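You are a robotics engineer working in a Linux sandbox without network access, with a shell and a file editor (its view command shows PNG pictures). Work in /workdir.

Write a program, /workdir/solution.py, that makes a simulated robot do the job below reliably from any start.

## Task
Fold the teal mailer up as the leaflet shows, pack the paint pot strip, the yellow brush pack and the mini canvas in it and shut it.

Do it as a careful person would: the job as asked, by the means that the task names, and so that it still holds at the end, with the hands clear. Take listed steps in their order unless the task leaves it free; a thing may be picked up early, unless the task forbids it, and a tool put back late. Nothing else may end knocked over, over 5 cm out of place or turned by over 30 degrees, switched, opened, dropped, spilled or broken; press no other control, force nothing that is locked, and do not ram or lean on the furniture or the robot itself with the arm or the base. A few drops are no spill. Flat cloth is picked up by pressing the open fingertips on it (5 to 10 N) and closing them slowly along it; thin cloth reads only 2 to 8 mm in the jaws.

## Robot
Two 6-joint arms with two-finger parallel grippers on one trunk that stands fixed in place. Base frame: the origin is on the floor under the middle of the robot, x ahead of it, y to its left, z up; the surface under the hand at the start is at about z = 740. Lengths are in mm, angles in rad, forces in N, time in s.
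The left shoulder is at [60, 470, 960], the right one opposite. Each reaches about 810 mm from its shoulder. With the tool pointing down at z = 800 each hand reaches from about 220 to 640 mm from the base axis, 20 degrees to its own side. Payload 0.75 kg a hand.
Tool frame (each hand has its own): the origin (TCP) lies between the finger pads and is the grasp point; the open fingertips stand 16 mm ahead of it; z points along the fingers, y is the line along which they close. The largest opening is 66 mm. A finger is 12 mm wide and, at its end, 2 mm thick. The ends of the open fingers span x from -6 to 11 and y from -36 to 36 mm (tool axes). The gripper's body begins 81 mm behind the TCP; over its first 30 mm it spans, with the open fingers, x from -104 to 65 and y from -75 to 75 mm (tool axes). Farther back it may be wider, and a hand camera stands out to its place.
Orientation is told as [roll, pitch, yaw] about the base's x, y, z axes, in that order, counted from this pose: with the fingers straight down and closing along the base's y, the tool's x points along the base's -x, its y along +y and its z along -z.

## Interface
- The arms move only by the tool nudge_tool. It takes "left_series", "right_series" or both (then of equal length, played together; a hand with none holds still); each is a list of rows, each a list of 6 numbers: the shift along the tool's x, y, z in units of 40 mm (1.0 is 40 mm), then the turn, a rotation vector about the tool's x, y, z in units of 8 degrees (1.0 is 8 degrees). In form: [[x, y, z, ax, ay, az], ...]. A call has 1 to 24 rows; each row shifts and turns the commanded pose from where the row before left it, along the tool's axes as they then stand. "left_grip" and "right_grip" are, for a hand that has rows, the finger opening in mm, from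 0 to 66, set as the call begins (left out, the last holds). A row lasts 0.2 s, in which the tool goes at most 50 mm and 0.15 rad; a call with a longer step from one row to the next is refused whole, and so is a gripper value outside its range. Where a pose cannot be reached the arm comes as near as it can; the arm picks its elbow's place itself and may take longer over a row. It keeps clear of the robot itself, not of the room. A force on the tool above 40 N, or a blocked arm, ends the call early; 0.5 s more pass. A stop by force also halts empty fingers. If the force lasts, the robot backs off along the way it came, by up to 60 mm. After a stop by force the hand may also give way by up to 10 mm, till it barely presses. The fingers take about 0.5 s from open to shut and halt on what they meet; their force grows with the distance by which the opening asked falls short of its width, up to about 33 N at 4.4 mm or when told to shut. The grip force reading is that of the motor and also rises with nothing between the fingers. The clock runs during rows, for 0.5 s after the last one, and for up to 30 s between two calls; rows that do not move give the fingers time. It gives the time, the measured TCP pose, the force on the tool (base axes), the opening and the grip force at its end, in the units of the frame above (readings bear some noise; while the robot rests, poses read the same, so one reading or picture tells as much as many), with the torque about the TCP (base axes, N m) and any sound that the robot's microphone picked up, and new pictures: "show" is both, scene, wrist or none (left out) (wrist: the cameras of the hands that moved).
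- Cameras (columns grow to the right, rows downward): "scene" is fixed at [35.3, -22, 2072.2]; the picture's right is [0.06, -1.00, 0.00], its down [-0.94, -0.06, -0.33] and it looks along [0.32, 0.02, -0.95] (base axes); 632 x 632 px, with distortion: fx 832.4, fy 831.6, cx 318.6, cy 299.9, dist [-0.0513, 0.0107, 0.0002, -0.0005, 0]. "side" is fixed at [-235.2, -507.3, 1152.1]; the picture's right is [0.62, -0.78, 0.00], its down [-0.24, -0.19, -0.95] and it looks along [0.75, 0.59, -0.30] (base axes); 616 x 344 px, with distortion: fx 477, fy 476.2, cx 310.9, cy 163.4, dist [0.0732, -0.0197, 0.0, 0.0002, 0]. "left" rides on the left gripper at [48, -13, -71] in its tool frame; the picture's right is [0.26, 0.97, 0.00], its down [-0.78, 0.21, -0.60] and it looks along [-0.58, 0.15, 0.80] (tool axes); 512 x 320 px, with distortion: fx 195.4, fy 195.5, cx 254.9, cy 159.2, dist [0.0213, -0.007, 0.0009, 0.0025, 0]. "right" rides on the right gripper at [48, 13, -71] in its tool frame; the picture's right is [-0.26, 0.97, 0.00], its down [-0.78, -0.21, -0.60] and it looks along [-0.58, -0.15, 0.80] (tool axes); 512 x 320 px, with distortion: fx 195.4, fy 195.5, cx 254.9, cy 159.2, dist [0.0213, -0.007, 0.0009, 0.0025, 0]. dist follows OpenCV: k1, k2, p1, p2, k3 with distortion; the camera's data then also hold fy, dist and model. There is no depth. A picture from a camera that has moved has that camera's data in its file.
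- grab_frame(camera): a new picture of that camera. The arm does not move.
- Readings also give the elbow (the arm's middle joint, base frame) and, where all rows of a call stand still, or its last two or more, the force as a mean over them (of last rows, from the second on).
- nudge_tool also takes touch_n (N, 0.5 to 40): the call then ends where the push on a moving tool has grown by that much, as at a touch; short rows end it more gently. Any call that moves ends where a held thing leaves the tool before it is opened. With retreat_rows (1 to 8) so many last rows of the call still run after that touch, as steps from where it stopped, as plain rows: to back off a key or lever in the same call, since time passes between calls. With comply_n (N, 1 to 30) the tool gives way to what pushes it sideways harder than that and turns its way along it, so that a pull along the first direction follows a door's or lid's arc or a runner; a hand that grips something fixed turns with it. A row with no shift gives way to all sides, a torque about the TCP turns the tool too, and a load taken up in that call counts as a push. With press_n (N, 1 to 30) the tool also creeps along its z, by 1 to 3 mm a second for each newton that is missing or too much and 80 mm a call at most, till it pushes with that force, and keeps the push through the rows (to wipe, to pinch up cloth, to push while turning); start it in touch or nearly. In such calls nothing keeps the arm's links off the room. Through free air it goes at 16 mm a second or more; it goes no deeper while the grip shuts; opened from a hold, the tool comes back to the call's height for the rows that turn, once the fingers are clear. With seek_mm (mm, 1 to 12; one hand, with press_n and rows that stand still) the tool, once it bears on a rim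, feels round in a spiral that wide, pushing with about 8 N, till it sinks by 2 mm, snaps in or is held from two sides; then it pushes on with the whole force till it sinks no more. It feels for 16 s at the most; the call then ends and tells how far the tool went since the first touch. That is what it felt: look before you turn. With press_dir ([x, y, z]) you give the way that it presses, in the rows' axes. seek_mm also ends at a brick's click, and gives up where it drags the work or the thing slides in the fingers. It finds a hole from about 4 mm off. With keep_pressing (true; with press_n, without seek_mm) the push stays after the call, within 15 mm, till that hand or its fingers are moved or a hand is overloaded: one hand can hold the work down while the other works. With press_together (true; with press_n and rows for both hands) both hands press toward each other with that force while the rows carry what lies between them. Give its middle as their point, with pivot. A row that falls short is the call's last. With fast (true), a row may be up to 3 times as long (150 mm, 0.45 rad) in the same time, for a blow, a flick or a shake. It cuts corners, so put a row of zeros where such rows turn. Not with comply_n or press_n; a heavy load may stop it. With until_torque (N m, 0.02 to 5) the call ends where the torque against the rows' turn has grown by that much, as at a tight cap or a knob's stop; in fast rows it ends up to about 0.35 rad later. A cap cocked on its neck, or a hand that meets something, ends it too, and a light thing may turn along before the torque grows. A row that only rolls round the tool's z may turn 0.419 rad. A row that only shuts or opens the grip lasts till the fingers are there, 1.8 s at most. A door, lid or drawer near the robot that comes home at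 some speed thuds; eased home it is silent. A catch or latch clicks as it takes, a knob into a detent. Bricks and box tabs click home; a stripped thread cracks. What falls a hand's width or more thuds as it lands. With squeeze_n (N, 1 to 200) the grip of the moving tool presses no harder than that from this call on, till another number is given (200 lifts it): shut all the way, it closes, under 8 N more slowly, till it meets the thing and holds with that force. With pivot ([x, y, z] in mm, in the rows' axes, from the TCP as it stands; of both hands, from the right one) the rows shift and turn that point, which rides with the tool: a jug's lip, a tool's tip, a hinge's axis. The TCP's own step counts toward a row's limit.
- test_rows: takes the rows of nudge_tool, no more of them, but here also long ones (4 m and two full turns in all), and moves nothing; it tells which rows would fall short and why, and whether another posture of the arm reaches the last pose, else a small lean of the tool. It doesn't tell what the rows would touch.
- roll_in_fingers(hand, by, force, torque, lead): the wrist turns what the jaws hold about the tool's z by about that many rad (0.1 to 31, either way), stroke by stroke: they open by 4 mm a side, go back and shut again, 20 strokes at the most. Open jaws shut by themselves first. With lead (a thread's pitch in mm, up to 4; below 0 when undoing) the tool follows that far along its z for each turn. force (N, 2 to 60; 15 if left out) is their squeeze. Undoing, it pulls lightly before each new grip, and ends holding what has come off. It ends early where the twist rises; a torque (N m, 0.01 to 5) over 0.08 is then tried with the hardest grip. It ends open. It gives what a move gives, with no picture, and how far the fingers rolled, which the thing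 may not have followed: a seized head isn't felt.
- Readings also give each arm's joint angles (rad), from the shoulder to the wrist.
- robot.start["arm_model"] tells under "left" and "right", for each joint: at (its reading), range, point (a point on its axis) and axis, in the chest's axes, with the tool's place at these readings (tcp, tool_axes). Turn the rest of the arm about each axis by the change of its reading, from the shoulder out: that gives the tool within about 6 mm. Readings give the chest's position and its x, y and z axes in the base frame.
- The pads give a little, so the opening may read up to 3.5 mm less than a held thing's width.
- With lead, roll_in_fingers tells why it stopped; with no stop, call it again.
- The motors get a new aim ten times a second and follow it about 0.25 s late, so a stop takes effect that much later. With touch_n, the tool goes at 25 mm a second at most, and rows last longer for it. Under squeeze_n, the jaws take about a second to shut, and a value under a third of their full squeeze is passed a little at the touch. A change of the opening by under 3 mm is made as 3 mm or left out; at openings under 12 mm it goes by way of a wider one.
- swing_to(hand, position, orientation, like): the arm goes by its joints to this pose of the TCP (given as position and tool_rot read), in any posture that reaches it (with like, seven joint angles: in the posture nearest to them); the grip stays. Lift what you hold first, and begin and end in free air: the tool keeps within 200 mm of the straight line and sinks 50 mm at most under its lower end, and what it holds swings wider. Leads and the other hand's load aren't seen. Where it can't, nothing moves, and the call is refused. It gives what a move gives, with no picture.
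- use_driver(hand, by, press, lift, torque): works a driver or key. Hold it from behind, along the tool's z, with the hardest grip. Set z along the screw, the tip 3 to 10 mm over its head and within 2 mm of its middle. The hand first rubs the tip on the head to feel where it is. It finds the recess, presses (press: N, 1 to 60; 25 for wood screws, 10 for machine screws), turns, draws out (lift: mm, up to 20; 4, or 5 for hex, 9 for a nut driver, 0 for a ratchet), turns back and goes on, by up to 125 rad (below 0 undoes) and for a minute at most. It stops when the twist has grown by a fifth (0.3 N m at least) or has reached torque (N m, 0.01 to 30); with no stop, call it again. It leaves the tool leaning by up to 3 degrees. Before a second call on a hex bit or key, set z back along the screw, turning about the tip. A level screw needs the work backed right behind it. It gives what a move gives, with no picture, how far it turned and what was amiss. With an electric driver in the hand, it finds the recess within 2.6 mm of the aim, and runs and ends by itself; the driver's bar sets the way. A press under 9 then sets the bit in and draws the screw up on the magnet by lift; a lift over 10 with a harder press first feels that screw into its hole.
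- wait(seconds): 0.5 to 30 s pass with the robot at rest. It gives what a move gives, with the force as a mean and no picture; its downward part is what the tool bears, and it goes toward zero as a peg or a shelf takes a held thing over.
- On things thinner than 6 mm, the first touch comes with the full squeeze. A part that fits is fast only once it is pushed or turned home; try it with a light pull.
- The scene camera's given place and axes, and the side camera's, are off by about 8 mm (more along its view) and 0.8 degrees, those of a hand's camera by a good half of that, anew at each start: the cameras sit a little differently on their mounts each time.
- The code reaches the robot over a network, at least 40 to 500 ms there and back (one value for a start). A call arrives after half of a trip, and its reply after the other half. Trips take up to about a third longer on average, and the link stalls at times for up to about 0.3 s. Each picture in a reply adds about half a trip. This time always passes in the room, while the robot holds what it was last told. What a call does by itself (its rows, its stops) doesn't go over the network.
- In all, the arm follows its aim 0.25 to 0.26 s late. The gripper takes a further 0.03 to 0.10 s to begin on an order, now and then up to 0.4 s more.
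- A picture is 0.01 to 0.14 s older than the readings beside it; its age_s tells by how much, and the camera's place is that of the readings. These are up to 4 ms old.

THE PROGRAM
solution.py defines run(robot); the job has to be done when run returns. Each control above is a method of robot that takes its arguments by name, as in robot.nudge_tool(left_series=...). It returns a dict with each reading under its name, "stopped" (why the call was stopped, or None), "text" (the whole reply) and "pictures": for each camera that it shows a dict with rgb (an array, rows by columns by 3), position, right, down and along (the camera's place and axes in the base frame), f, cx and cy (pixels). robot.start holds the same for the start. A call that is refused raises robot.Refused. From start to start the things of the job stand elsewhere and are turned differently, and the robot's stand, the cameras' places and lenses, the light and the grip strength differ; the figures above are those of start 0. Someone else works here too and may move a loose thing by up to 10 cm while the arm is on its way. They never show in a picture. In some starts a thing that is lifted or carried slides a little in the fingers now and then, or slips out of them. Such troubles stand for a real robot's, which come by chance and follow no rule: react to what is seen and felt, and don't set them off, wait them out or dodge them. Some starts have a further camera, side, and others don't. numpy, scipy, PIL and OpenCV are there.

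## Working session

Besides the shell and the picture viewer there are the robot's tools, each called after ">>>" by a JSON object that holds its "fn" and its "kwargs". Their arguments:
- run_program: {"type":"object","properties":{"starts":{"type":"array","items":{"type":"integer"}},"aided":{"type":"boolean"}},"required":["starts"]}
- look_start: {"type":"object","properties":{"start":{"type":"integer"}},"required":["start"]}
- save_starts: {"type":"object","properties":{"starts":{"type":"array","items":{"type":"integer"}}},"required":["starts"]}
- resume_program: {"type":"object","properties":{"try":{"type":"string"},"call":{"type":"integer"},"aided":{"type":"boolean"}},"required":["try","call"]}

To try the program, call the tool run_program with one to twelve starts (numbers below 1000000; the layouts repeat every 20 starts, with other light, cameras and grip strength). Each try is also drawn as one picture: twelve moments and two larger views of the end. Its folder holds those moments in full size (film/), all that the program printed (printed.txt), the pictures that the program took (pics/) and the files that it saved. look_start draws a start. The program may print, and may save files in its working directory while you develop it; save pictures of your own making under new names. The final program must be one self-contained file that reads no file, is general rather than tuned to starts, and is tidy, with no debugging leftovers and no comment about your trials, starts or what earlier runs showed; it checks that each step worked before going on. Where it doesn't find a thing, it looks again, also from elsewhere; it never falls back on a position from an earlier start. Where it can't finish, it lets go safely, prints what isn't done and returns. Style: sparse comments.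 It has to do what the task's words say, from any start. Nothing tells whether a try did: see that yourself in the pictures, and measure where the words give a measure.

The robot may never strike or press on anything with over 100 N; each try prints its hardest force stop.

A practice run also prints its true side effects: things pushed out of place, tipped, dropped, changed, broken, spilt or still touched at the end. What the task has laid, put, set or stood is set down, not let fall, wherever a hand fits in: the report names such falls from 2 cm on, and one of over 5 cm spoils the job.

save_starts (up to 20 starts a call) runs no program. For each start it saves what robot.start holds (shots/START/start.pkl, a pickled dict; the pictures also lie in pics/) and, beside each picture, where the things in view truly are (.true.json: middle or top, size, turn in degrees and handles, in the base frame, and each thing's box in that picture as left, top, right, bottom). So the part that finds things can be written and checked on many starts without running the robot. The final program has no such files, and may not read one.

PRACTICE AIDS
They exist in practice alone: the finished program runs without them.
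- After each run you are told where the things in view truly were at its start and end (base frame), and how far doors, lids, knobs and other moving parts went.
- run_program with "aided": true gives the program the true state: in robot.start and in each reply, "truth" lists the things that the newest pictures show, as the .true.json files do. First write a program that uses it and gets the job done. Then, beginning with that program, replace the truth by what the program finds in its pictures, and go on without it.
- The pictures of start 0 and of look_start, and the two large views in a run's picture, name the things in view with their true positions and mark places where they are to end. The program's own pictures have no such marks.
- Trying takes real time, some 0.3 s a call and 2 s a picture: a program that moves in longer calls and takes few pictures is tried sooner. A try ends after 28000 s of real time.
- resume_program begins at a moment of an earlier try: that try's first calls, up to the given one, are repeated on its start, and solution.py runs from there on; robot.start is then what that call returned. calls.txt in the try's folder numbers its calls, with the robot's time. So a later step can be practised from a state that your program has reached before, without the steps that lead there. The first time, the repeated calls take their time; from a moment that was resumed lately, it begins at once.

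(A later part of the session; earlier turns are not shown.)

View /workdir/tmp/v.png

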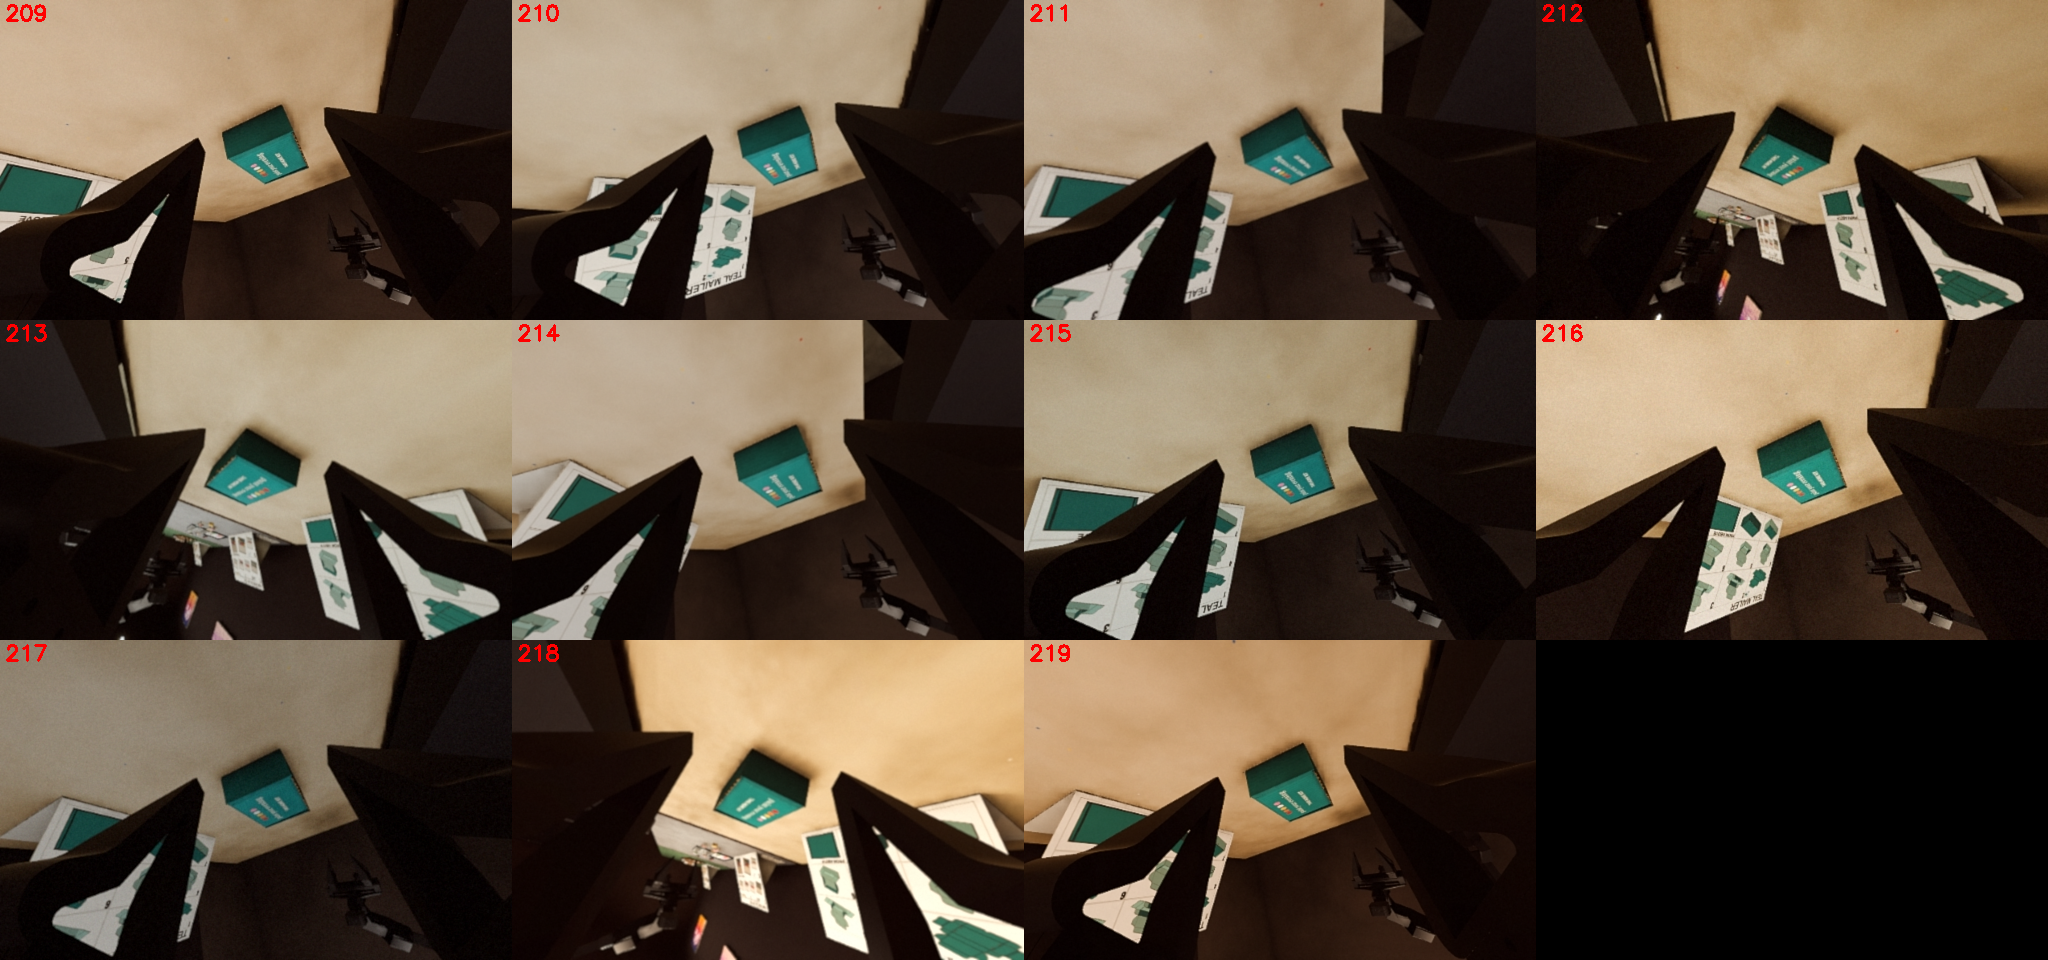

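View /workdir/runs/086_start214/film.png

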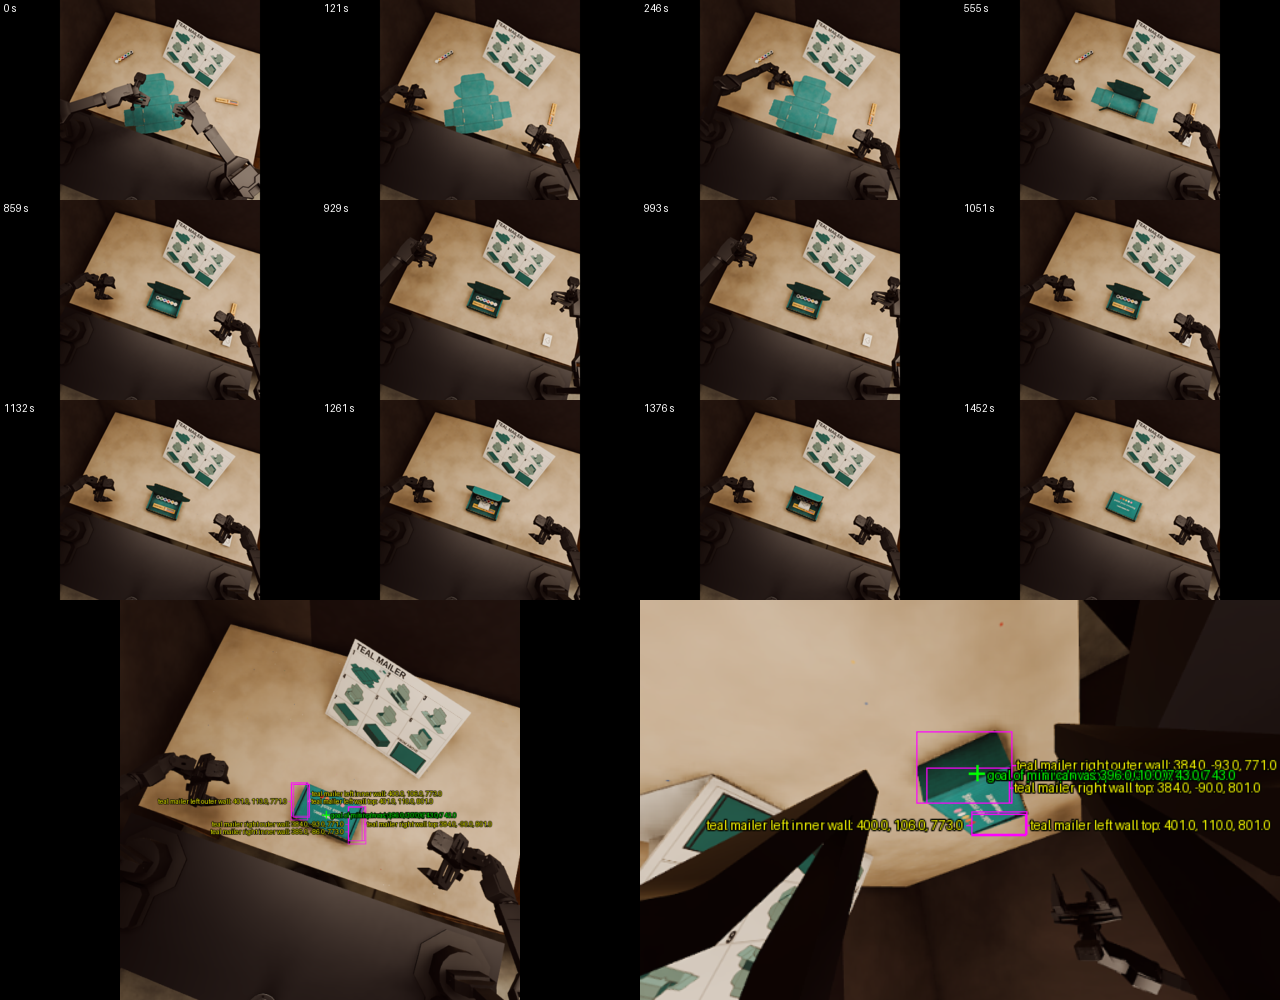

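```bash
cd /workdir; cat src/f_pack.py
```

```text
BEDS = {STRIP: (24, CARD), BRUSHES: (-12, CARD), CANVAS: (5, CARD + 17)}
LOOKOUTS = [(300, 380, 0), (480, 380, 0), (380, 280, 90), (430, 300, -70)]
SIDE_SPOTS = {STRIP: 450, BRUSHES: 500, CANVAS: 320}


def item_outline(name, place):
    corners = np.array([(1, 1), (1, -1), (-1, -1), (-1, 1)]) * SIZES[name][:2] / 2
    return along_polygon(corners, 5)[0] @ rz(place[2])[:2, :2].T + place[:2]


def in_the_way(name, place):
    x, y = np.abs(item_outline(name, place)).T
    return np.any((y < 340) & (x < 680) | (y < 405) & (x > 330) & (x < 500))


def lean_in_tray(u):
    """The hand leans toward the robot so that its body clears the upright lid."""
    return np.interp(u, [-12, 5, 24], [-7, -16, -26])


def above(grasp):
    """The pose from which the hand's camera sees the whole of an item."""
    return grasp.backed(88).shifted(30 * grasp.R[:, 0])


class Packer(Folder):
    """Finds the items, puts them out of the way and later into the tray."""

    def __init__(self, robot):
        super().__init__(robot)
        self.items, self.packed, self.carrier = {}, set(), None

    def in_tray(self, place):
        u, v, _ = self.local(vec(*place[:2], 0))
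        return bool(self.angles['back wall'] > 45 and abs(u) < 62 and abs(v) < 104)

    def well_packed(self, name, place):
        u, v = np.array([self.local(vec(*p, 0))[:2] for p in item_outline(name, place)]).T
        return np.abs(v).max() < 85 and np.abs(u).max() < 52 and (name == CANVAS or abs(u.mean() - BEDS[name][0]) < 13)

    def locate(self, name):
        """An item's place (x, y, yaw), by the scene camera or else by those of the hands."""
        areas = [((480, y), 300, TABLE) for y in (300, -300)]
        areas += [(self.place, 45, TABLE + BEDS[name][1])] * self.in_tray(self.place)
        best = 0, None
        for lookout in [None] + LOOKOUTS:
            if lookout:
                x, y, spin = lookout
                poses = {arm: Pose((x, y * arm.side, 1000), hand(arm, spin=spin)) for arm in self.arms}
                self.move({arm: arm.route(poses[arm]) for arm in self.arms}, step=35, free=True)
            for camera in ('scene', 'left', 'right') if lookout else ('scene',):
                view = self.look(camera)
                best = max([best] + [find_item(view, name, *area) for area in areas], key=lambda match: match[0])
            if best[0] > SURE[name]:
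                break
        if best[0] < SURE[name] / 2:
            raise Failed('the %s is not to be seen' % name)
        return best[1]

    def travel(self, arm, pose, **args):
        """Once the lid stands, the way leads along a lane at the hand's own side of the tray."""
        def in_lane(pose):
            short = max(0, 300 - arm.side * self.local(pose.p)[1]) * (self.angles['back wall'] > 45)
            return pose.shifted(rz(self.place[2])[:, 1] * arm.side * short)

        return self.reach({arm: arm.route(in_lane(arm.goal), in_lane(pose), pose)}, tolerance=2.5, **args)

    def grasp_at(self, name, place, axes):
        R = rz(place[2]) @ axes
        level = BEDS[name][1] if self.in_tray(place) else 0
        height = 5 + 6 * abs(R[2, 0]) + abs(R[2, 1]) * SIZES[name][1] / 2
        return Pose((*place[:2], TABLE + level + height), R)

    def plan_grasp(self, arm, name, place):
        """Tool axes in the item's frame: as upright as the reach allows, the hand's body away from the leaflet."""
        if self.in_tray(place):
            spin = (place[2] - self.place[2] + 90 * arm.side + 90) % 180 - 90 - 90 * arm.side
            R = rz(self.place[2]) @ tool(lean_in_tray(self.local(vec(*place[:2], 0))[0]), 0, spin)
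            return rz(-place[2]) @ R, 0
        options = []
        for flip, along, across in itertools.product((0, 180), range(-36, 37, 4), range(-18, 19, 3)):
            axes = rz(flip) @ tool(along, across)
            grasp = self.grasp_at(name, place, axes)
            farthest = max((grasp.p + grasp.R @ p)[0] for p in ((-106, 0, -116), (0, 75, -97), (0, -75, -97)))
            options.append((abs(along) + 4 * abs(across) + 0.3 * max(0, farthest - 600) + 3 * grasp.R[1, 0] * -arm.side,
                            len(options), axes, along, grasp))
        for _, _, axes, along, grasp in sorted(options):
            if arm.reaches(grasp) and arm.reaches(above(grasp)):
                return axes, along
        raise Failed('the %s is out of reach' % name)

    def spot(self, arm, name, place, reach, least=0.25):
        """Looks for an item near a place with the hand's camera."""
        level = TABLE + (BEDS[name][1] if self.in_tray(place) else 0)
        score, seen = find_item(self.look(arm.name), name, place, reach, level)
        if score < least:
            raise Failed('the %s is not where it was' % name)
        seen[2] = place[2] + (seen[2] - place[2] + 90) % 180 - 90
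        return seen

    def take(self, name, place):
        """Picks an item up. Returns the arm, its lean along the item, and how the item sits in the fingers."""
        arm = self.left if (name == STRIP if self.in_tray(place) else place[1] > self.place[1]) else self.right
        width, height = SIZES[name][1:]
        for _ in range(4):
            axes, along = self.plan_grasp(arm, name, place)
            self.travel(arm, above(self.grasp_at(name, place, axes)), grip={arm: 66})
            before, place = place, self.spot(arm, name, place, 132)
            if norm(place - before) > 20:
                continue
            grasp = self.grasp_at(name, place, axes)
            self.reach({arm: grasp.backed(height + 12)}, grip={arm: min(66, width + 22 if self.in_tray(place) else 66)})
            before, place = place, self.spot(arm, name, place, 132, least=0.12)
            if norm(place - before) < 12:
                break
            self.move({arm: above(grasp)}, free=True)
        else:
            raise Failed('the %s does not lie still' % name)
        self.move({arm: arm.goal}, grip={arm: min(66, width + (13 if self.in_tray(place) else 20))})
        self.move({arm: grasp}, step=6)
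        if arm.pose().p[2] > grasp.p[2] + 5:
            raise Failed('a finger has landed on the %s' % name)
        self.move({arm: arm.goal}, grip={arm: 0}, squeeze_n=12 if name == CANVAS else 20, hold=6)
        self.check_held(arm, name)
        seat, self.carrier = self.seat_in_fingers(arm, name, along), arm
        self.move({arm: grasp.backed(90 if self.in_tray(place) else 34)}, step=12, free=True, loosely=0)
        self.check_held(arm, name)
        return arm, along, seat

    def check_held(self, arm, name):
        if not -9 < arm.width - SIZES[name][1] < 4:
            raise Failed('the %s is not between the fingers' % name)

    def seat_in_fingers(self, arm, name, along):
        """The print along the top of a held item as the hand's camera sees it, a column for each mm."""
        view, now = self.look(arm.name), arm.pose()
        x, y = np.meshgrid(np.arange(-50.0, 66), np.arange(-5.0, 6))
        top = np.dstack([x, y, np.full_like(x, SIZES[name][2] - 5 - 6 * abs(cos_sin(along)[1]))])
        band = np.nan_to_num(sample(view.rgb, view.project(now.p + top @ tool(along) @ now.R.T)))
        return np.clip(np.gradient(cv2.GaussianBlur(colour_features(band), (0, 0), 1), axis=1), -0.1, 0.1)

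    def let_go(self):
        """What is still carried is first lowered till it stands."""
        arm, self.carrier = self.carrier, None
        with suppress(Failed, self.robot.Refused):
            while arm and arm.width > 12 and TABLE + 7 < arm.pose().p[2] < arm.goal.p[2] + 4:
                self.move({arm: arm.goal.shifted(-6 * UP)}, step=6)
        super().let_go()

    def set_down(self, arm, name, pose):
        self.move({arm: [pose.backed(8), pose.pushing(-3 * UP)]}, step=7, hold=2, loosely=0)
        self.move({arm: arm.pose()}, grip={arm: min(66, SIZES[name][1] + 11)}, squeeze_n=200, hold=3)
        self.carrier = None
        self.move({arm: pose.backed(75)}, step=12, free=True)
        self.move({arm: above(pose)}, grip={arm: 66}, free=True, hold=2)

    def put_aside(self, name):
        """Moves an item to a free spot beside the room that the folding needs."""
        self.items[name] = self.locate(name)
        arm, along, _ = self.take(name, self.items[name])
        others = np.concatenate([item_outline(other, place) for other, place in self.items.items() if other != name])
        spots = [vec(x, y * arm.side, yaw) for y in (450, 500) for x in range(290, 620, 15) for yaw in (0, 180)]
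        for spot in sorted(spots, key=lambda p: abs(p[0] - SIDE_SPOTS[name]) + 3 * abs(p[1])):
            pose = self.grasp_at(name, spot, tool(along))
            gap = np.linalg.norm(item_outline(name, spot)[:, None] - others, axis=2).min()
            if gap > 32 and not in_the_way(name, spot) and arm.reaches(pose) and arm.reaches(above(pose)):
                break
        else:
            raise Failed('there is no room for the %s' % name)
        self.travel(arm, pose.shifted(30 * UP), step=18, loosely=0)
        self.check_held(arm, name)
        self.set_down(arm, name, pose)
        self.items[name] = self.spot(arm, name, spot, 60)

    def pack(self, name):
        place = self.locate(name)
        if self.in_tray(place) and self.well_packed(name, place):
            return self.packed.add(name)
        arm, along, seat = self.take(name, place)
        u, level = BEDS[name]
        spin = -90 * arm.side
        bed = vec(*on_table(self.place, vec(u, 0, 0))[:2], self.place[2] + spin)
        pose = self.grasp_at(name, bed, rz(-spin) @ tool(lean_in_tray(u), 0, spin) @ DOWN @ tool(along))
        self.travel(arm, pose.backed(95), step=18, loosely=0)
        self.check_held(arm, name)
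        match = cv2.matchTemplate(self.seat_in_fingers(arm, name, along), seat[:, 20:-20], cv2.TM_CCOEFF_NORMED)
        slid = match.argmax() - 20
        if match.max() > 0.45 and abs(slid) > 5:
            pose = pose.shifted(-slid * (pose.R @ tool(along).T)[:, 0])
        self.reach({arm: pose.backed(70)}, loosely=0)
        self.set_down(arm, name, pose)
        with suppress(Failed):
            if self.well_packed(name, self.spot(arm, name, bed, 60, least=0.2)):
                self.packed.add(name)
        self.travel(arm, self.ready(arm))
```

```bash
cd /workdir; head -3 runs/086_start214/calls.txt | cut -c1-250; awk '{print}' runs/086_start214/calls.txt | grep -n "" | sed -n 395,560p | cut -c1-130
```

```text
1 1.4 s swing_to
2 3.0 s swing_to
3 3.1 s grab_frame
395:395 827.3 s nudge_tool
396:396 832.8 s nudge_tool
397:397 833.0 s grab_frame
398:398 834.3 s nudge_tool
399:399 835.4 s nudge_tool
400:400 836.5 s nudge_tool
401:401 837.6 s nudge_tool
402:402 840.9 s nudge_tool
403:403 842.4 s nudge_tool
404:404 844.7 s nudge_tool
405:405 846.1 s nudge_tool
406:406 846.3 s grab_frame
407:407 852.6 s nudge_tool
408:408 854.2 s nudge_tool
409:409 855.3 s nudge_tool
410:410 856.4 s nudge_tool
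411:411 857.5 s nudge_tool
412:412 857.6 s grab_frame
413:413 857.9 s grab_frame
414:414 858.1 s grab_frame
415:415 859.5 s grab_frame
416:416 865.4 s nudge_tool
417:417 865.5 s grab_frame
418:418 866.6 s grab_frame
419:419 867.6 s grab_frame
420:420 870.5 s nudge_tool
421:421 870.6 s grab_frame
422:422 871.7 s grab_frame
423:423 872.8 s grab_frame
424:424 876.5 s nudge_tool
425:425 876.6 s grab_frame
426:426 878.4 s nudge_tool
427:427 878.5 s grab_frame
428:428 879.9 s nudge_tool
429:429 881.7 s nudge_tool
430:430 884.6 s nudge_tool
431:431 884.9 s grab_frame
432:432 886.5 s nudge_tool
433:433 892.0 s nudge_tool
434:434 895.0 s nudge_tool
435:435 895.2 s grab_frame
436:436 897.1 s nudge_tool
437:437 898.0 s swing_to
438:438 899.3 s nudge_tool
439:439 901.0 s nudge_tool
440:440 903.6 s nudge_tool
441:441 904.9 s nudge_tool
442:442 906.6 s nudge_tool
443:443 909.1 s nudge_tool
444:444 913.4 s nudge_tool
445:445 914.2 s swing_to
446:446 915.3 s nudge_tool
447:447 915.5 s grab_frame
448:448 915.8 s grab_frame
449:449 916.0 s grab_frame
450:450 917.5 s grab_frame
451:451 923.4 s nudge_tool
452:452 923.6 s grab_frame
453:453 924.6 s grab_frame
454:454 925.5 s grab_frame
455:455 928.5 s nudge_tool
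456:456 928.7 s grab_frame
457:457 929.7 s grab_frame
458:458 930.8 s grab_frame
459:459 936.7 s nudge_tool
460:460 937.0 s grab_frame
461:461 937.9 s grab_frame
462:462 938.9 s grab_frame
463:463 945.2 s nudge_tool
464:464 947.4 s nudge_tool
465:465 947.5 s grab_frame
466:466 948.7 s grab_frame
467:467 949.7 s grab_frame
468:468 955.8 s nudge_tool
469:469 956.0 s grab_frame
470:470 957.8 s nudge_tool
471:471 958.8 s nudge_tool
472:472 959.9 s nudge_tool
473:473 961.0 s nudge_tool
474:474 961.1 s grab_frame
475:475 962.5 s nudge_tool
476:476 964.4 s nudge_tool
477:477 965.7 s nudge_tool
478:478 967.4 s nudge_tool
479:479 969.8 s nudge_tool
480:480 971.1 s nudge_tool
481:481 972.8 s nudge_tool
482:482 975.3 s nudge_tool
483:483 978.5 s nudge_tool
484:484 979.6 s nudge_tool
485:485 979.8 s grab_frame
486:486 980.0 s grab_frame
487:487 980.3 s grab_frame
488:488 981.9 s grab_frame
489:489 987.8 s nudge_tool
490:490 988.0 s grab_frame
491:491 989.1 s grab_frame
492:492 990.0 s grab_frame
493:493 992.9 s nudge_tool
494:494 993.1 s grab_frame
495:495 994.1 s grab_frame
496:496 995.1 s grab_frame
497:497 1001.0 s nudge_tool
498:498 1001.1 s grab_frame
499:499 1002.1 s grab_frame
500:500 1003.1 s grab_frame
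501:501 1009.4 s nudge_tool
502:502 1011.5 s nudge_tool
503:503 1011.7 s grab_frame
504:504 1012.7 s grab_frame
505:505 1013.5 s grab_frame
506:506 1019.6 s nudge_tool
507:507 1019.8 s grab_frame
508:508 1021.5 s nudge_tool
509:509 1022.6 s nudge_tool
510:510 1022.8 s grab_frame
511:511 1024.1 s nudge_tool
512:512 1026.0 s nudge_tool
513:513 1028.5 s nudge_tool
514:514 1028.6 s grab_frame
515:515 1031.3 s nudge_tool
516:516 1032.2 s swing_to
517:517 1033.7 s nudge_tool
518:518 1035.3 s nudge_tool
519:519 1038.0 s nudge_tool
520:520 1039.3 s nudge_tool
521:521 1041.0 s nudge_tool
522:522 1043.5 s nudge_tool
523:523 1046.8 s nudge_tool
524:524 1047.7 s swing_to
525:525 1049.2 s nudge_tool
526:526 1049.3 s grab_frame
527:527 1049.6 s grab_frame
528:528 1049.9 s grab_frame
529:529 1051.1 s grab_frame
530:530 1057.0 s nudge_tool
531:531 1057.1 s grab_frame
532:532 1058.2 s grab_frame
533:533 1059.2 s grab_frame
534:534 1062.1 s nudge_tool
535:535 1062.2 s grab_frame
536:536 1063.3 s grab_frame
537:537 1064.2 s grab_frame
538:538 1070.2 s nudge_tool
539:539 1070.3 s grab_frame
540:540 1071.3 s grab_frame
541:541 1072.3 s grab_frame
542:542 1078.5 s nudge_tool
543:543 1080.6 s nudge_tool
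544:544 1080.8 s grab_frame
545:545 1081.8 s grab_frame
546:546 1082.8 s grab_frame
547:547 1089.0 s nudge_tool
548:548 1089.2 s grab_frame
549:549 1091.0 s nudge_tool
550:550 1091.1 s grab_frame
551:551 1092.4 s nudge_tool
552:552 1094.3 s nudge_tool
553:553 1097.2 s nudge_tool
554:554 1097.4 s grab_frame
555:555 1099.9 s nudge_tool
556:556 1105.4 s nudge_tool
557:557 1108.9 s nudge_tool
558:558 1109.1 s grab_frame
559:559 1110.2 s nudge_tool
560:560 1111.3 s nudge_tool
```

```bash
cd /workdir; ls runs/086_start214/pics/*.png | sed 's/.*\///' | awk -F_ '$1>=440 && $1<=620' | tr '\n' ' '; cat runs/086_start214/pics/$(ls runs/086_start214/pics | grep json | sed -n 100p); cat src/h_job.py
```

```text
440_left.png 449_left.png 455_scene.png 456_left.png 457_right.png 458_scene.png 460_scene.png 461_left.png 462_right.png 464_scene.png 465_left.png 466_right.png 468_right.png 470_right.png 474_right.png 478_right.png 490_scene.png 491_left.png 492_right.png 493_scene.png 495_scene.png 496_left.png 497_right.png 499_scene.png 500_left.png 501_right.png 503_scene.png 504_left.png 505_right.png 508_scene.png 509_left.png 510_right.png 512_right.png 517_right.png 528_scene.png 529_left.png 530_right.png 531_scene.png 533_scene.png 534_left.png 535_right.png 537_scene.png 538_left.png 539_right.png 541_scene.png 542_left.png 543_right.png 546_scene.png 547_left.png 548_right.png 550_right.png 553_right.png 557_right.png 569_scene.png 570_left.png 571_right.png 572_scene.png 574_scene.png 575_left.png 576_right.png 578_scene.png 579_left.png 580_right.png 582_scene.png 583_left.png 584_right.png 587_scene.png 588_left.png 589_right.png 591_right.png 593_right.png 597_right.png 601_right.png 609_right.png 613_scene.png 614_left.png 615_right.png 616_scene.png 618_scene.png 619_left.png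 620_right.png {"position": [359.8, -31.5, 928.2], "right": [-0.9448, 0.3117, -0.1014], "down": [0.1787, 0.7489, 0.6381], "along": [0.2749, 0.5848, -0.7632], "f": 195.4, "cx": 254.9, "cy": 159.2, "fy": 195.5, "dist": [0.0213, -0.007, 0.0009, 0.0025, 0], "model": "radial", "age_s": 0.026}

class Job(Closer):
    def __init__(self, robot):
        super().__init__(robot)
        self.done = []

    def steps(self):
        """Each step: what it achieves, how it is done, and how to tell that it has worked."""
        a = self.angles
        for name in SIZES:
            yield ('making room at the ' + name, partial(self.put_aside, name),
                   lambda name=name: not in_the_way(name, self.items[name]))
        yield 'placing the blank', partial(self.slide, BLANK_PLACE), lambda: not self.astray(BLANK_PLACE, 18, 5)
        yield 'raising the wing', self.at_place(BLANK_PLACE, self.raise_wing), lambda: a['left lid wing'] > 28
        yield 'the back wall', self.at_place(BLANK_PLACE, self.fold_back_wall), lambda: a['back wall'] > 79
        yield 'placing the blank again', partial(self.slide, BOX_PLACE), lambda: not self.astray(BOX_PLACE, 14, 4)
        yield 'creasing the front wall', self.at_place(BOX_PLACE, self.crease_front_wall), lambda: a['front wall'] > 15
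        yield 'the front wall', self.at_place(BOX_PLACE, self.fold_front_wall), lambda: a['front wall'] > 79
        for arm in (self.right, self.left):
            yield ('the %s ears' % arm.name, partial(self.fold_ears, arm),
                   lambda arm=arm: min(a[arm.name + ' front ear'], a[arm.name + ' back ear']) >= EAR_IN)
        for arm in self.arms:
            yield 'the %s side wall' % arm.name, partial(self.fold_side_wall, arm), partial(self.wall_locked, arm)
        for name in SIZES:
            yield 'packing the ' + name, partial(self.pack, name), lambda name=name: name in self.packed
        yield 'the tuck flap', self.crease_tuck_flap, lambda: a['tuck flap'] > 48
        for arm in self.arms:
            yield ('the %s wing of the lid' % arm.name, partial(self.crease_wing, arm),
                   lambda arm=arm: a[arm.name + ' lid wing'] > 80)
        yield 'lowering the lid', self.lower_lid, lambda: a['lid'] > 42
        yield 'shutting the lid', self.shut_lid, lambda: a['lid'] > 83

    def at_place(self, place, action):
        """The action, unless the blank has first to be slid back to its place."""
        return lambda: self.slide(place) if self.astray(place, 32, 12) else action()

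    def wall_locked(self, arm):
        if self.angles[arm.name + ' outer wall'] < 80:
            return False
        held = {**wall_angles(arm.name, WALL_STATES[-1]), arm.name + ' front ear': 90, arm.name + ' back ear': 90}
        if arm is self.right:
            held.update({'front wall': 90, 'back wall': 90})
        self.angles.update(held)
        self.loose -= set(held)
        return True

    def attempt(self, what, action):
        try:
            action()
        except (Failed, self.robot.Refused) as trouble:
            print('Trouble with %s: %s' % (what, trouble))
            self.let_go()
        self.survey()

    def achieve(self, what, action, worked):
        tries = 0
        while not worked():
            if tries == 6:
                raise Failed('%s did not work' % what)
            self.attempt(what, action)
            tries += 1
        self.done.append(what)
        self.moving.clear()

    def work(self):
        self.calibrate()
        self.items = {name: self.locate(name) for name in SIZES}
        for step in self.steps():
            self.achieve(*step)


def run(robot):
    job = Job(robot)
    try:
        job.work()
    except (Failed, robot.Refused) as trouble:
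        job.let_go()
        print('Gave up: %s. Not done: %s.' % (trouble, ', '.join(s[0] for s in job.steps() if s[0] not in job.done)))
```

```bash
cd /workdir; python3 - <<'E'
import cv2,glob,numpy as np
d='runs/086_start214/pics/'
ims=[]
for n in ['468_right','470_right','474_right','478_right','492_right','512_right','517_right','550_right','553_right','557_right','571_right','609_right']:
    im=cv2.imread(d+n+'.png'); cv2.putText(im,n,(5,20),0,0.7,(0,0,255),2); ims.append(im)
cv2.imwrite('tmp/v.png',np.vstack([np.hstack(ims[i:i+4]) for i in range(0,12,4)]))
E
```

```text
(no output)
```

View /workdir/tmp/v.png

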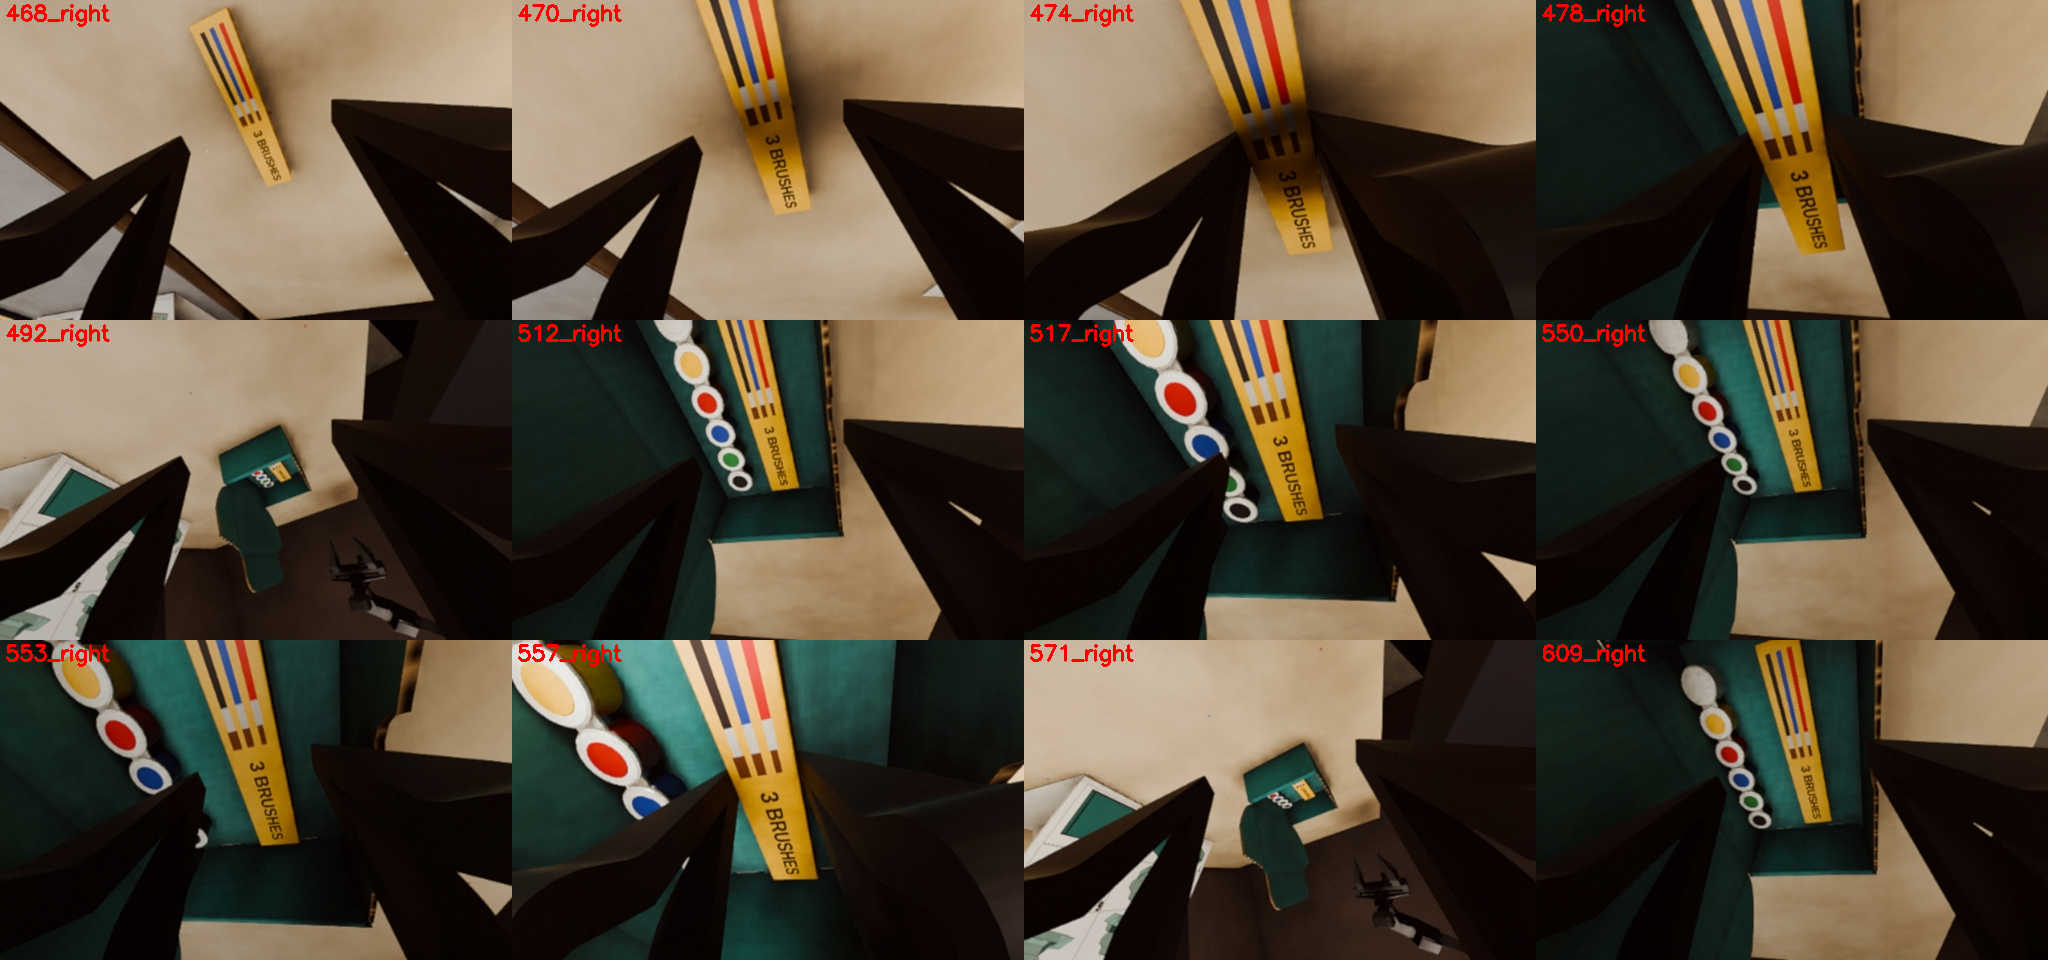

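```bash
cd /workdir; cp solution.py old/solution_086.py; cp -r src old/src_086; cat dev/mk; cat src/dbg.py; cat dev/sum
```

```text
#!/bin/bash
# dev/mk [experiment.py|-] [run:call,run:call|-] ['extra code']
cd /workdir; cat src/[a-h]_*.py src/dbg.py > solution.py
[ -n "$1" ] && [ "$1" != - ] && cat dev/$1.py >> solution.py
if [ -n "$2" ] && [ "$2" != - ]; then for s in ${2//,/ }; do cat runs/${s%:*}/state_${s#*:}.txt >> solution.py; echo "STATES.append(STATE)" >> solution.py; done; fi
[ -n "$3" ] && echo "$3" >> solution.py
python3 -c "import ast;ast.parse(open('/workdir/solution.py').read())"


import pickle, time, base64, zlib, traceback
np.set_printoptions(precision=1, suppress=True, linewidth=220)
REF = {'teal mailer': (0, 0), 'back wall': (91.1, 0), 'front wall': (-90.9, 0), 'lid': (180.4, 0), 'tuck flap': (266, 0)}
for _n, _s in (('left', 1), ('right', -1)):
    REF.update({_n + ' back ear': (89.7, _s * 127.3), _n + ' front ear': (-89.7, _s * 127.3), _n + ' inner wall': (0, _s * 198.35), _n + ' outer wall': (0, _s * 133), _n + ' wall top': (0, _s * 165.8), _n + ' lid wing': (181.7, _s * 113.8)})
ab = lambda n: ''.join(w[0] for w in n.split()) if ' ' in n else n
SHOW = False
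VERBOSE = False
STOP_AFTER = None
MAX_TRIES = 3


class Halt(Exception): pass


class Dbg(Job):
    def __init__(s, robot):
        s.n = 0; s.T = {}; s.fresh = set(); s.log = []; s.lines = []; s.fix = None; s.verbose = True; s.tries = {}
        super().__init__(robot)
        s.note(robot.start)

    def note(s, r):
        for t in r.get('truth', []): s.T[t['name'].replace('teal mailer ', '')] = t
        s.fresh = {t['name'].replace('teal mailer ', '') for t in r.get('truth', [])}

    def call(s, name, **args):
        h = s.heard
        where = [f.name for f in traceback.extract_stack()[:-1] if f.name not in ('call', 'move', 'reach', 'wrapped', '<lambda>', '<listcomp>', 'look')][-2:]
        if SHOW and name == 'nudge_tool' and 'show' not in args and (SHOW is True or set(where) & set(SHOW)): args['show'] = 'wrist'
        try: r = super().call(name, **args)
        except s.robot.Refused as e: s.say('REFUSED', name, e); raise
        s.n += 1; s.note(r); s.reply = r
        if r['stopped']: s.say('STOP', where, r['stopped'][:90])
        if s.heard != h: s.say('SOUND', where[-1], s.heard[len(h):])
        pics = {k: {**p, 'rgb': cv2.imencode('.jpg', p['rgb'], [1, 97, cv2.IMWRITE_JPEG_SAMPLING_FACTOR, cv2.IMWRITE_JPEG_SAMPLING_FACTOR_444])[1]} for k, p in (r.get('pictures') or {}).items()}
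        s.log.append(dict(n=s.n, name=name, where=where, text=r['text'], t=r.get('t'), **{a.name: dict(q=a.q, aim=a.aim, cmd=a.command, way=a.way, felt=a.felt, w=a.width, goal=(a.goal.p, a.goal.R, a.goal.force), cal=a.cal, mount=a.mount) for a in s.arms}, truth=r.get('truth'), pictures=pics or None, scene_fix=s.scene_fix, place=s.place, angles=dict(s.angles), loose=set(s.loose), fix=s.fix))
        if name == 'nudge_tool' and s.place is not None and s.fix is not None:
            s.rep('/'.join(where), *[a for a in s.arms if a.name + '_series' in args], quiet=True)
        return r

    def say(s, *a, quiet=False):
        line = '%d ' % s.n + ' '.join(str(x) for x in a); s.lines.append(('  ' if quiet else '') + line)
        if VERBOSE and not quiet or a[0] in ('FINISHED', 'HALT'): print(line)

    def true_place(s):
        if s.fix is None:
            names = [n for n in s.fresh if n in REF]
            a = np.array([complex(*REF[n]) for n in names]); b = np.array([complex(*s.T[n]['centre'][:2]) for n in names])
            r = np.sum((b - b.mean()) * np.conj(a - a.mean())); r /= abs(r); o = b.mean() - r * a.mean()
            p = vec(o.real, o.imag, np.degrees(np.angle(r)))
            dy = s.place[2] - p[2]; s.fix = vec(*(s.place[:2] - rz(dy)[:2, :2] @ p[:2]), dy)
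        m = s.T['teal mailer']
        return s.fixed(vec(*m['centre'][:2], (m['yaw'] + 270) % 360 - 180))

    def fixed(s, p): return vec(*(rz(s.fix[2])[:2, :2] @ p[:2] + s.fix[:2]), p[2] + s.fix[2])

    def truth(s):
        if not s.T or not s.fresh: return ''
        m = s.T['teal mailer']; d = s.true_place() - s.place
        return 'box %s t%s z%d ' % (np.round(np.r_[rz(-s.place[2])[:2, :2] @ d[:2], d[2]]).astype(int), m['tilt'], m['centre'][2] - 741) + ' '.join('%s=%.0f' % (ab(n), s.T[n]['now']) for n in sorted(s.fresh) if abs(s.T[n].get('now', 0)) > 1.5 and (n in s.loose or abs(s.T[n]['now'] - s.angles[n]) > 4))

    def rep(s, tag, *arms, quiet=False):
        M = rz(s.place[2]); o = tag + ' '; I = lambda v: str(np.round(v).astype(int))
        for a in arms:
            p = a.pose().p
            o += '%s %s e%s F%s w%.1f | ' % (a.name[0].upper(), I(s.local(p)), I(M.T @ (p - a.goal.p)), I(M.T @ a.felt), a.width)
        s.say(o + s.truth(), quiet=quiet)

    def snap(s, *cams):
        for c in cams: s.call('grab_frame', camera=c)
        s.say('snap', s.truth())

    def calibrate(s):
        super().calibrate()
        if s.T: s.true_place()
        s.say('cal', s.place, s.fix)

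    def item(s, name):
        t = s.T[name]; return s.fixed(vec(*t['centre'][:2], t['yaw']))

    def item_error(s, name, p):
        if name not in s.T: return ''
        t = s.item(name); return 'err %s %d%s' % (np.round(rz(-t[2])[:2, :2] @ (p - t)[:2]), (p[2] - t[2] + 90) % 180 - 90, '' if name in s.fresh else ' (stale)')

    def locate(s, name):
        n = s.n; p = super().locate(name); s.say('locate', ab(name), np.round(p), s.item_error(name, p), s.n - n, quiet=s.n - n < 2); return p

    def spot(s, arm, name, *a, **k):
        p = super().spot(arm, name, *a, **k); s.say('spot', ab(name), np.round(p), s.item_error(name, p), quiet=True); return p

    def seat_in_fingers(s, arm, name, along):
        x = super().seat_in_fingers(arm, name, along); o = ''
        if name in s.T:
            now = arm.pose(); o = 'true %s tilt %s' % (np.round((now.R @ tool(along).T).T @ (vec(*s.item(name)[:2], s.T[name]['centre'][2]) - now.p)), s.T[name]['tilt'])
        m = cv2.matchTemplate(x, getattr(s, 'seat0', x)[:, 20:-20], cv2.TM_CCOEFF_NORMED); s.seat0 = x
        s.say('seat', ab(name), m.argmax() - 20, round(float(m.max()), 2), o, quiet=True); return x

    def attempt(s, what, action):
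        s.tries[what] = s.tries.get(what, 0) + 1
        if s.tries[what] > MAX_TRIES: raise Halt('tries')
        s.say('>', what, quiet=True)
        def wrapped():
            try: action()
            except Exception as e: s.say('TROUBLE', str(e)[:80], [(f.name, f.lineno) for f in traceback.extract_tb(e.__traceback__)][1:-1], quiet=isinstance(e, Failed)); raise
        before = {n: s.T[n].get('now', 0) for n in s.T}
        super().attempt(what, wrapped)
        o = ''
        if s.T:
            d = s.true_place() - s.place
            o = 'err%s ' % np.round(d).astype(int) + ' '.join('%s=%.0f/%.0f' % (ab(n), s.T[n]['now'], s.angles[n]) for n in HINGES if n in s.T and (abs(s.T[n]['now'] - before.get(n, 0)) > 6 or abs(s.T[n]['now'] - s.angles[n]) > 12))
            for n in SIZES:
                if n in what and 'pack' in what[:5]: p = s.item(n); o += ' item %s yaw %d z%d tilt %s' % (np.round(s.local(vec(*p[:2], 0))[:2]), (p[2] - s.place[2]) % 180 - 90, s.T[n]['centre'][2] - 740, s.T[n]['tilt'])
        s.say(what.replace('the ', '').replace('making room at', 'aside')[:18], np.round(s.place).astype(int), o)
        s.checkpoint(str(s.n))
        if STOP_AFTER and STOP_AFTER in what: raise Halt('stop')

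    def work(s):
        if s.place is None: return super().work()
        for step in s.steps():
            if step[0] not in s.done: s.achieve(*step)

    def save(s):
        pickle.dump(s.log, open('log.pkl', 'wb')); open('lines.txt', 'w').write('\n'.join(s.lines) + '\n')

    def checkpoint(s, tag):
        skip = ('carrier', 'robot', 'log', 'lines', 'left', 'right', 'arms', 'reply')
        plain = lambda a: {k: ((v.p, v.R, v.force) if isinstance(v, Pose) else v) for k, v in a.__dict__.items()}
        d = dict(job={k: v for k, v in s.__dict__.items() if k not in skip}, left=plain(s.left), right=plain(s.right))
        open('state_%s.txt' % tag, 'w').write('STATE = %r\n' % base64.b64encode(zlib.compress(pickle.dumps(d))).decode())

    @classmethod
    def restore(cls, robot, state):
        d = pickle.loads(zlib.decompress(base64.b64decode(state)))
        s = cls.__new__(cls); s.angles = dict.fromkeys(HINGES, 0.); s.loose = set(); s.moving = set(); s.carrier = None; s.items = {}; s.packed = set(); s.done = []
        s.__dict__.update(d['job']); s.robot = robot; s.log = []; s.lines = []; s.tries = {}
        for h in ('left', 'right'):
            a = Arm.__new__(Arm); a.lost = False; a.__dict__.update(d[h]); a.goal = Pose(*a.goal); setattr(s, h, a)
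        s.arms = s.left, s.right
        return s


STATES = []
def experiment(j): j.work()
def run(robot):
    j = min((Dbg.restore(robot, s) for s in STATES), key=lambda j: sum(norm(a.joints - robot.start[a.name + '_joint angles']) for a in j.arms)) if STATES else Dbg(robot)
    try:
        experiment(j)
        j.say('FINISHED')
    except (Halt, Failed) as e:
        j.say('HALT', e)
    except Exception:
        j.say(traceback.format_exc()[-600:])
    j.save()
#!/bin/bash
# dev/sum run...: summary lines
cd /workdir; for r in "$@"; do echo "== $r"; grep -E "^[0-9]|TROUBLE" runs/$r/lines.txt | grep -v "SOUND.*click" | sed 's/  */ /g; s/\[ /[/g' | cut -c1-150; done
```

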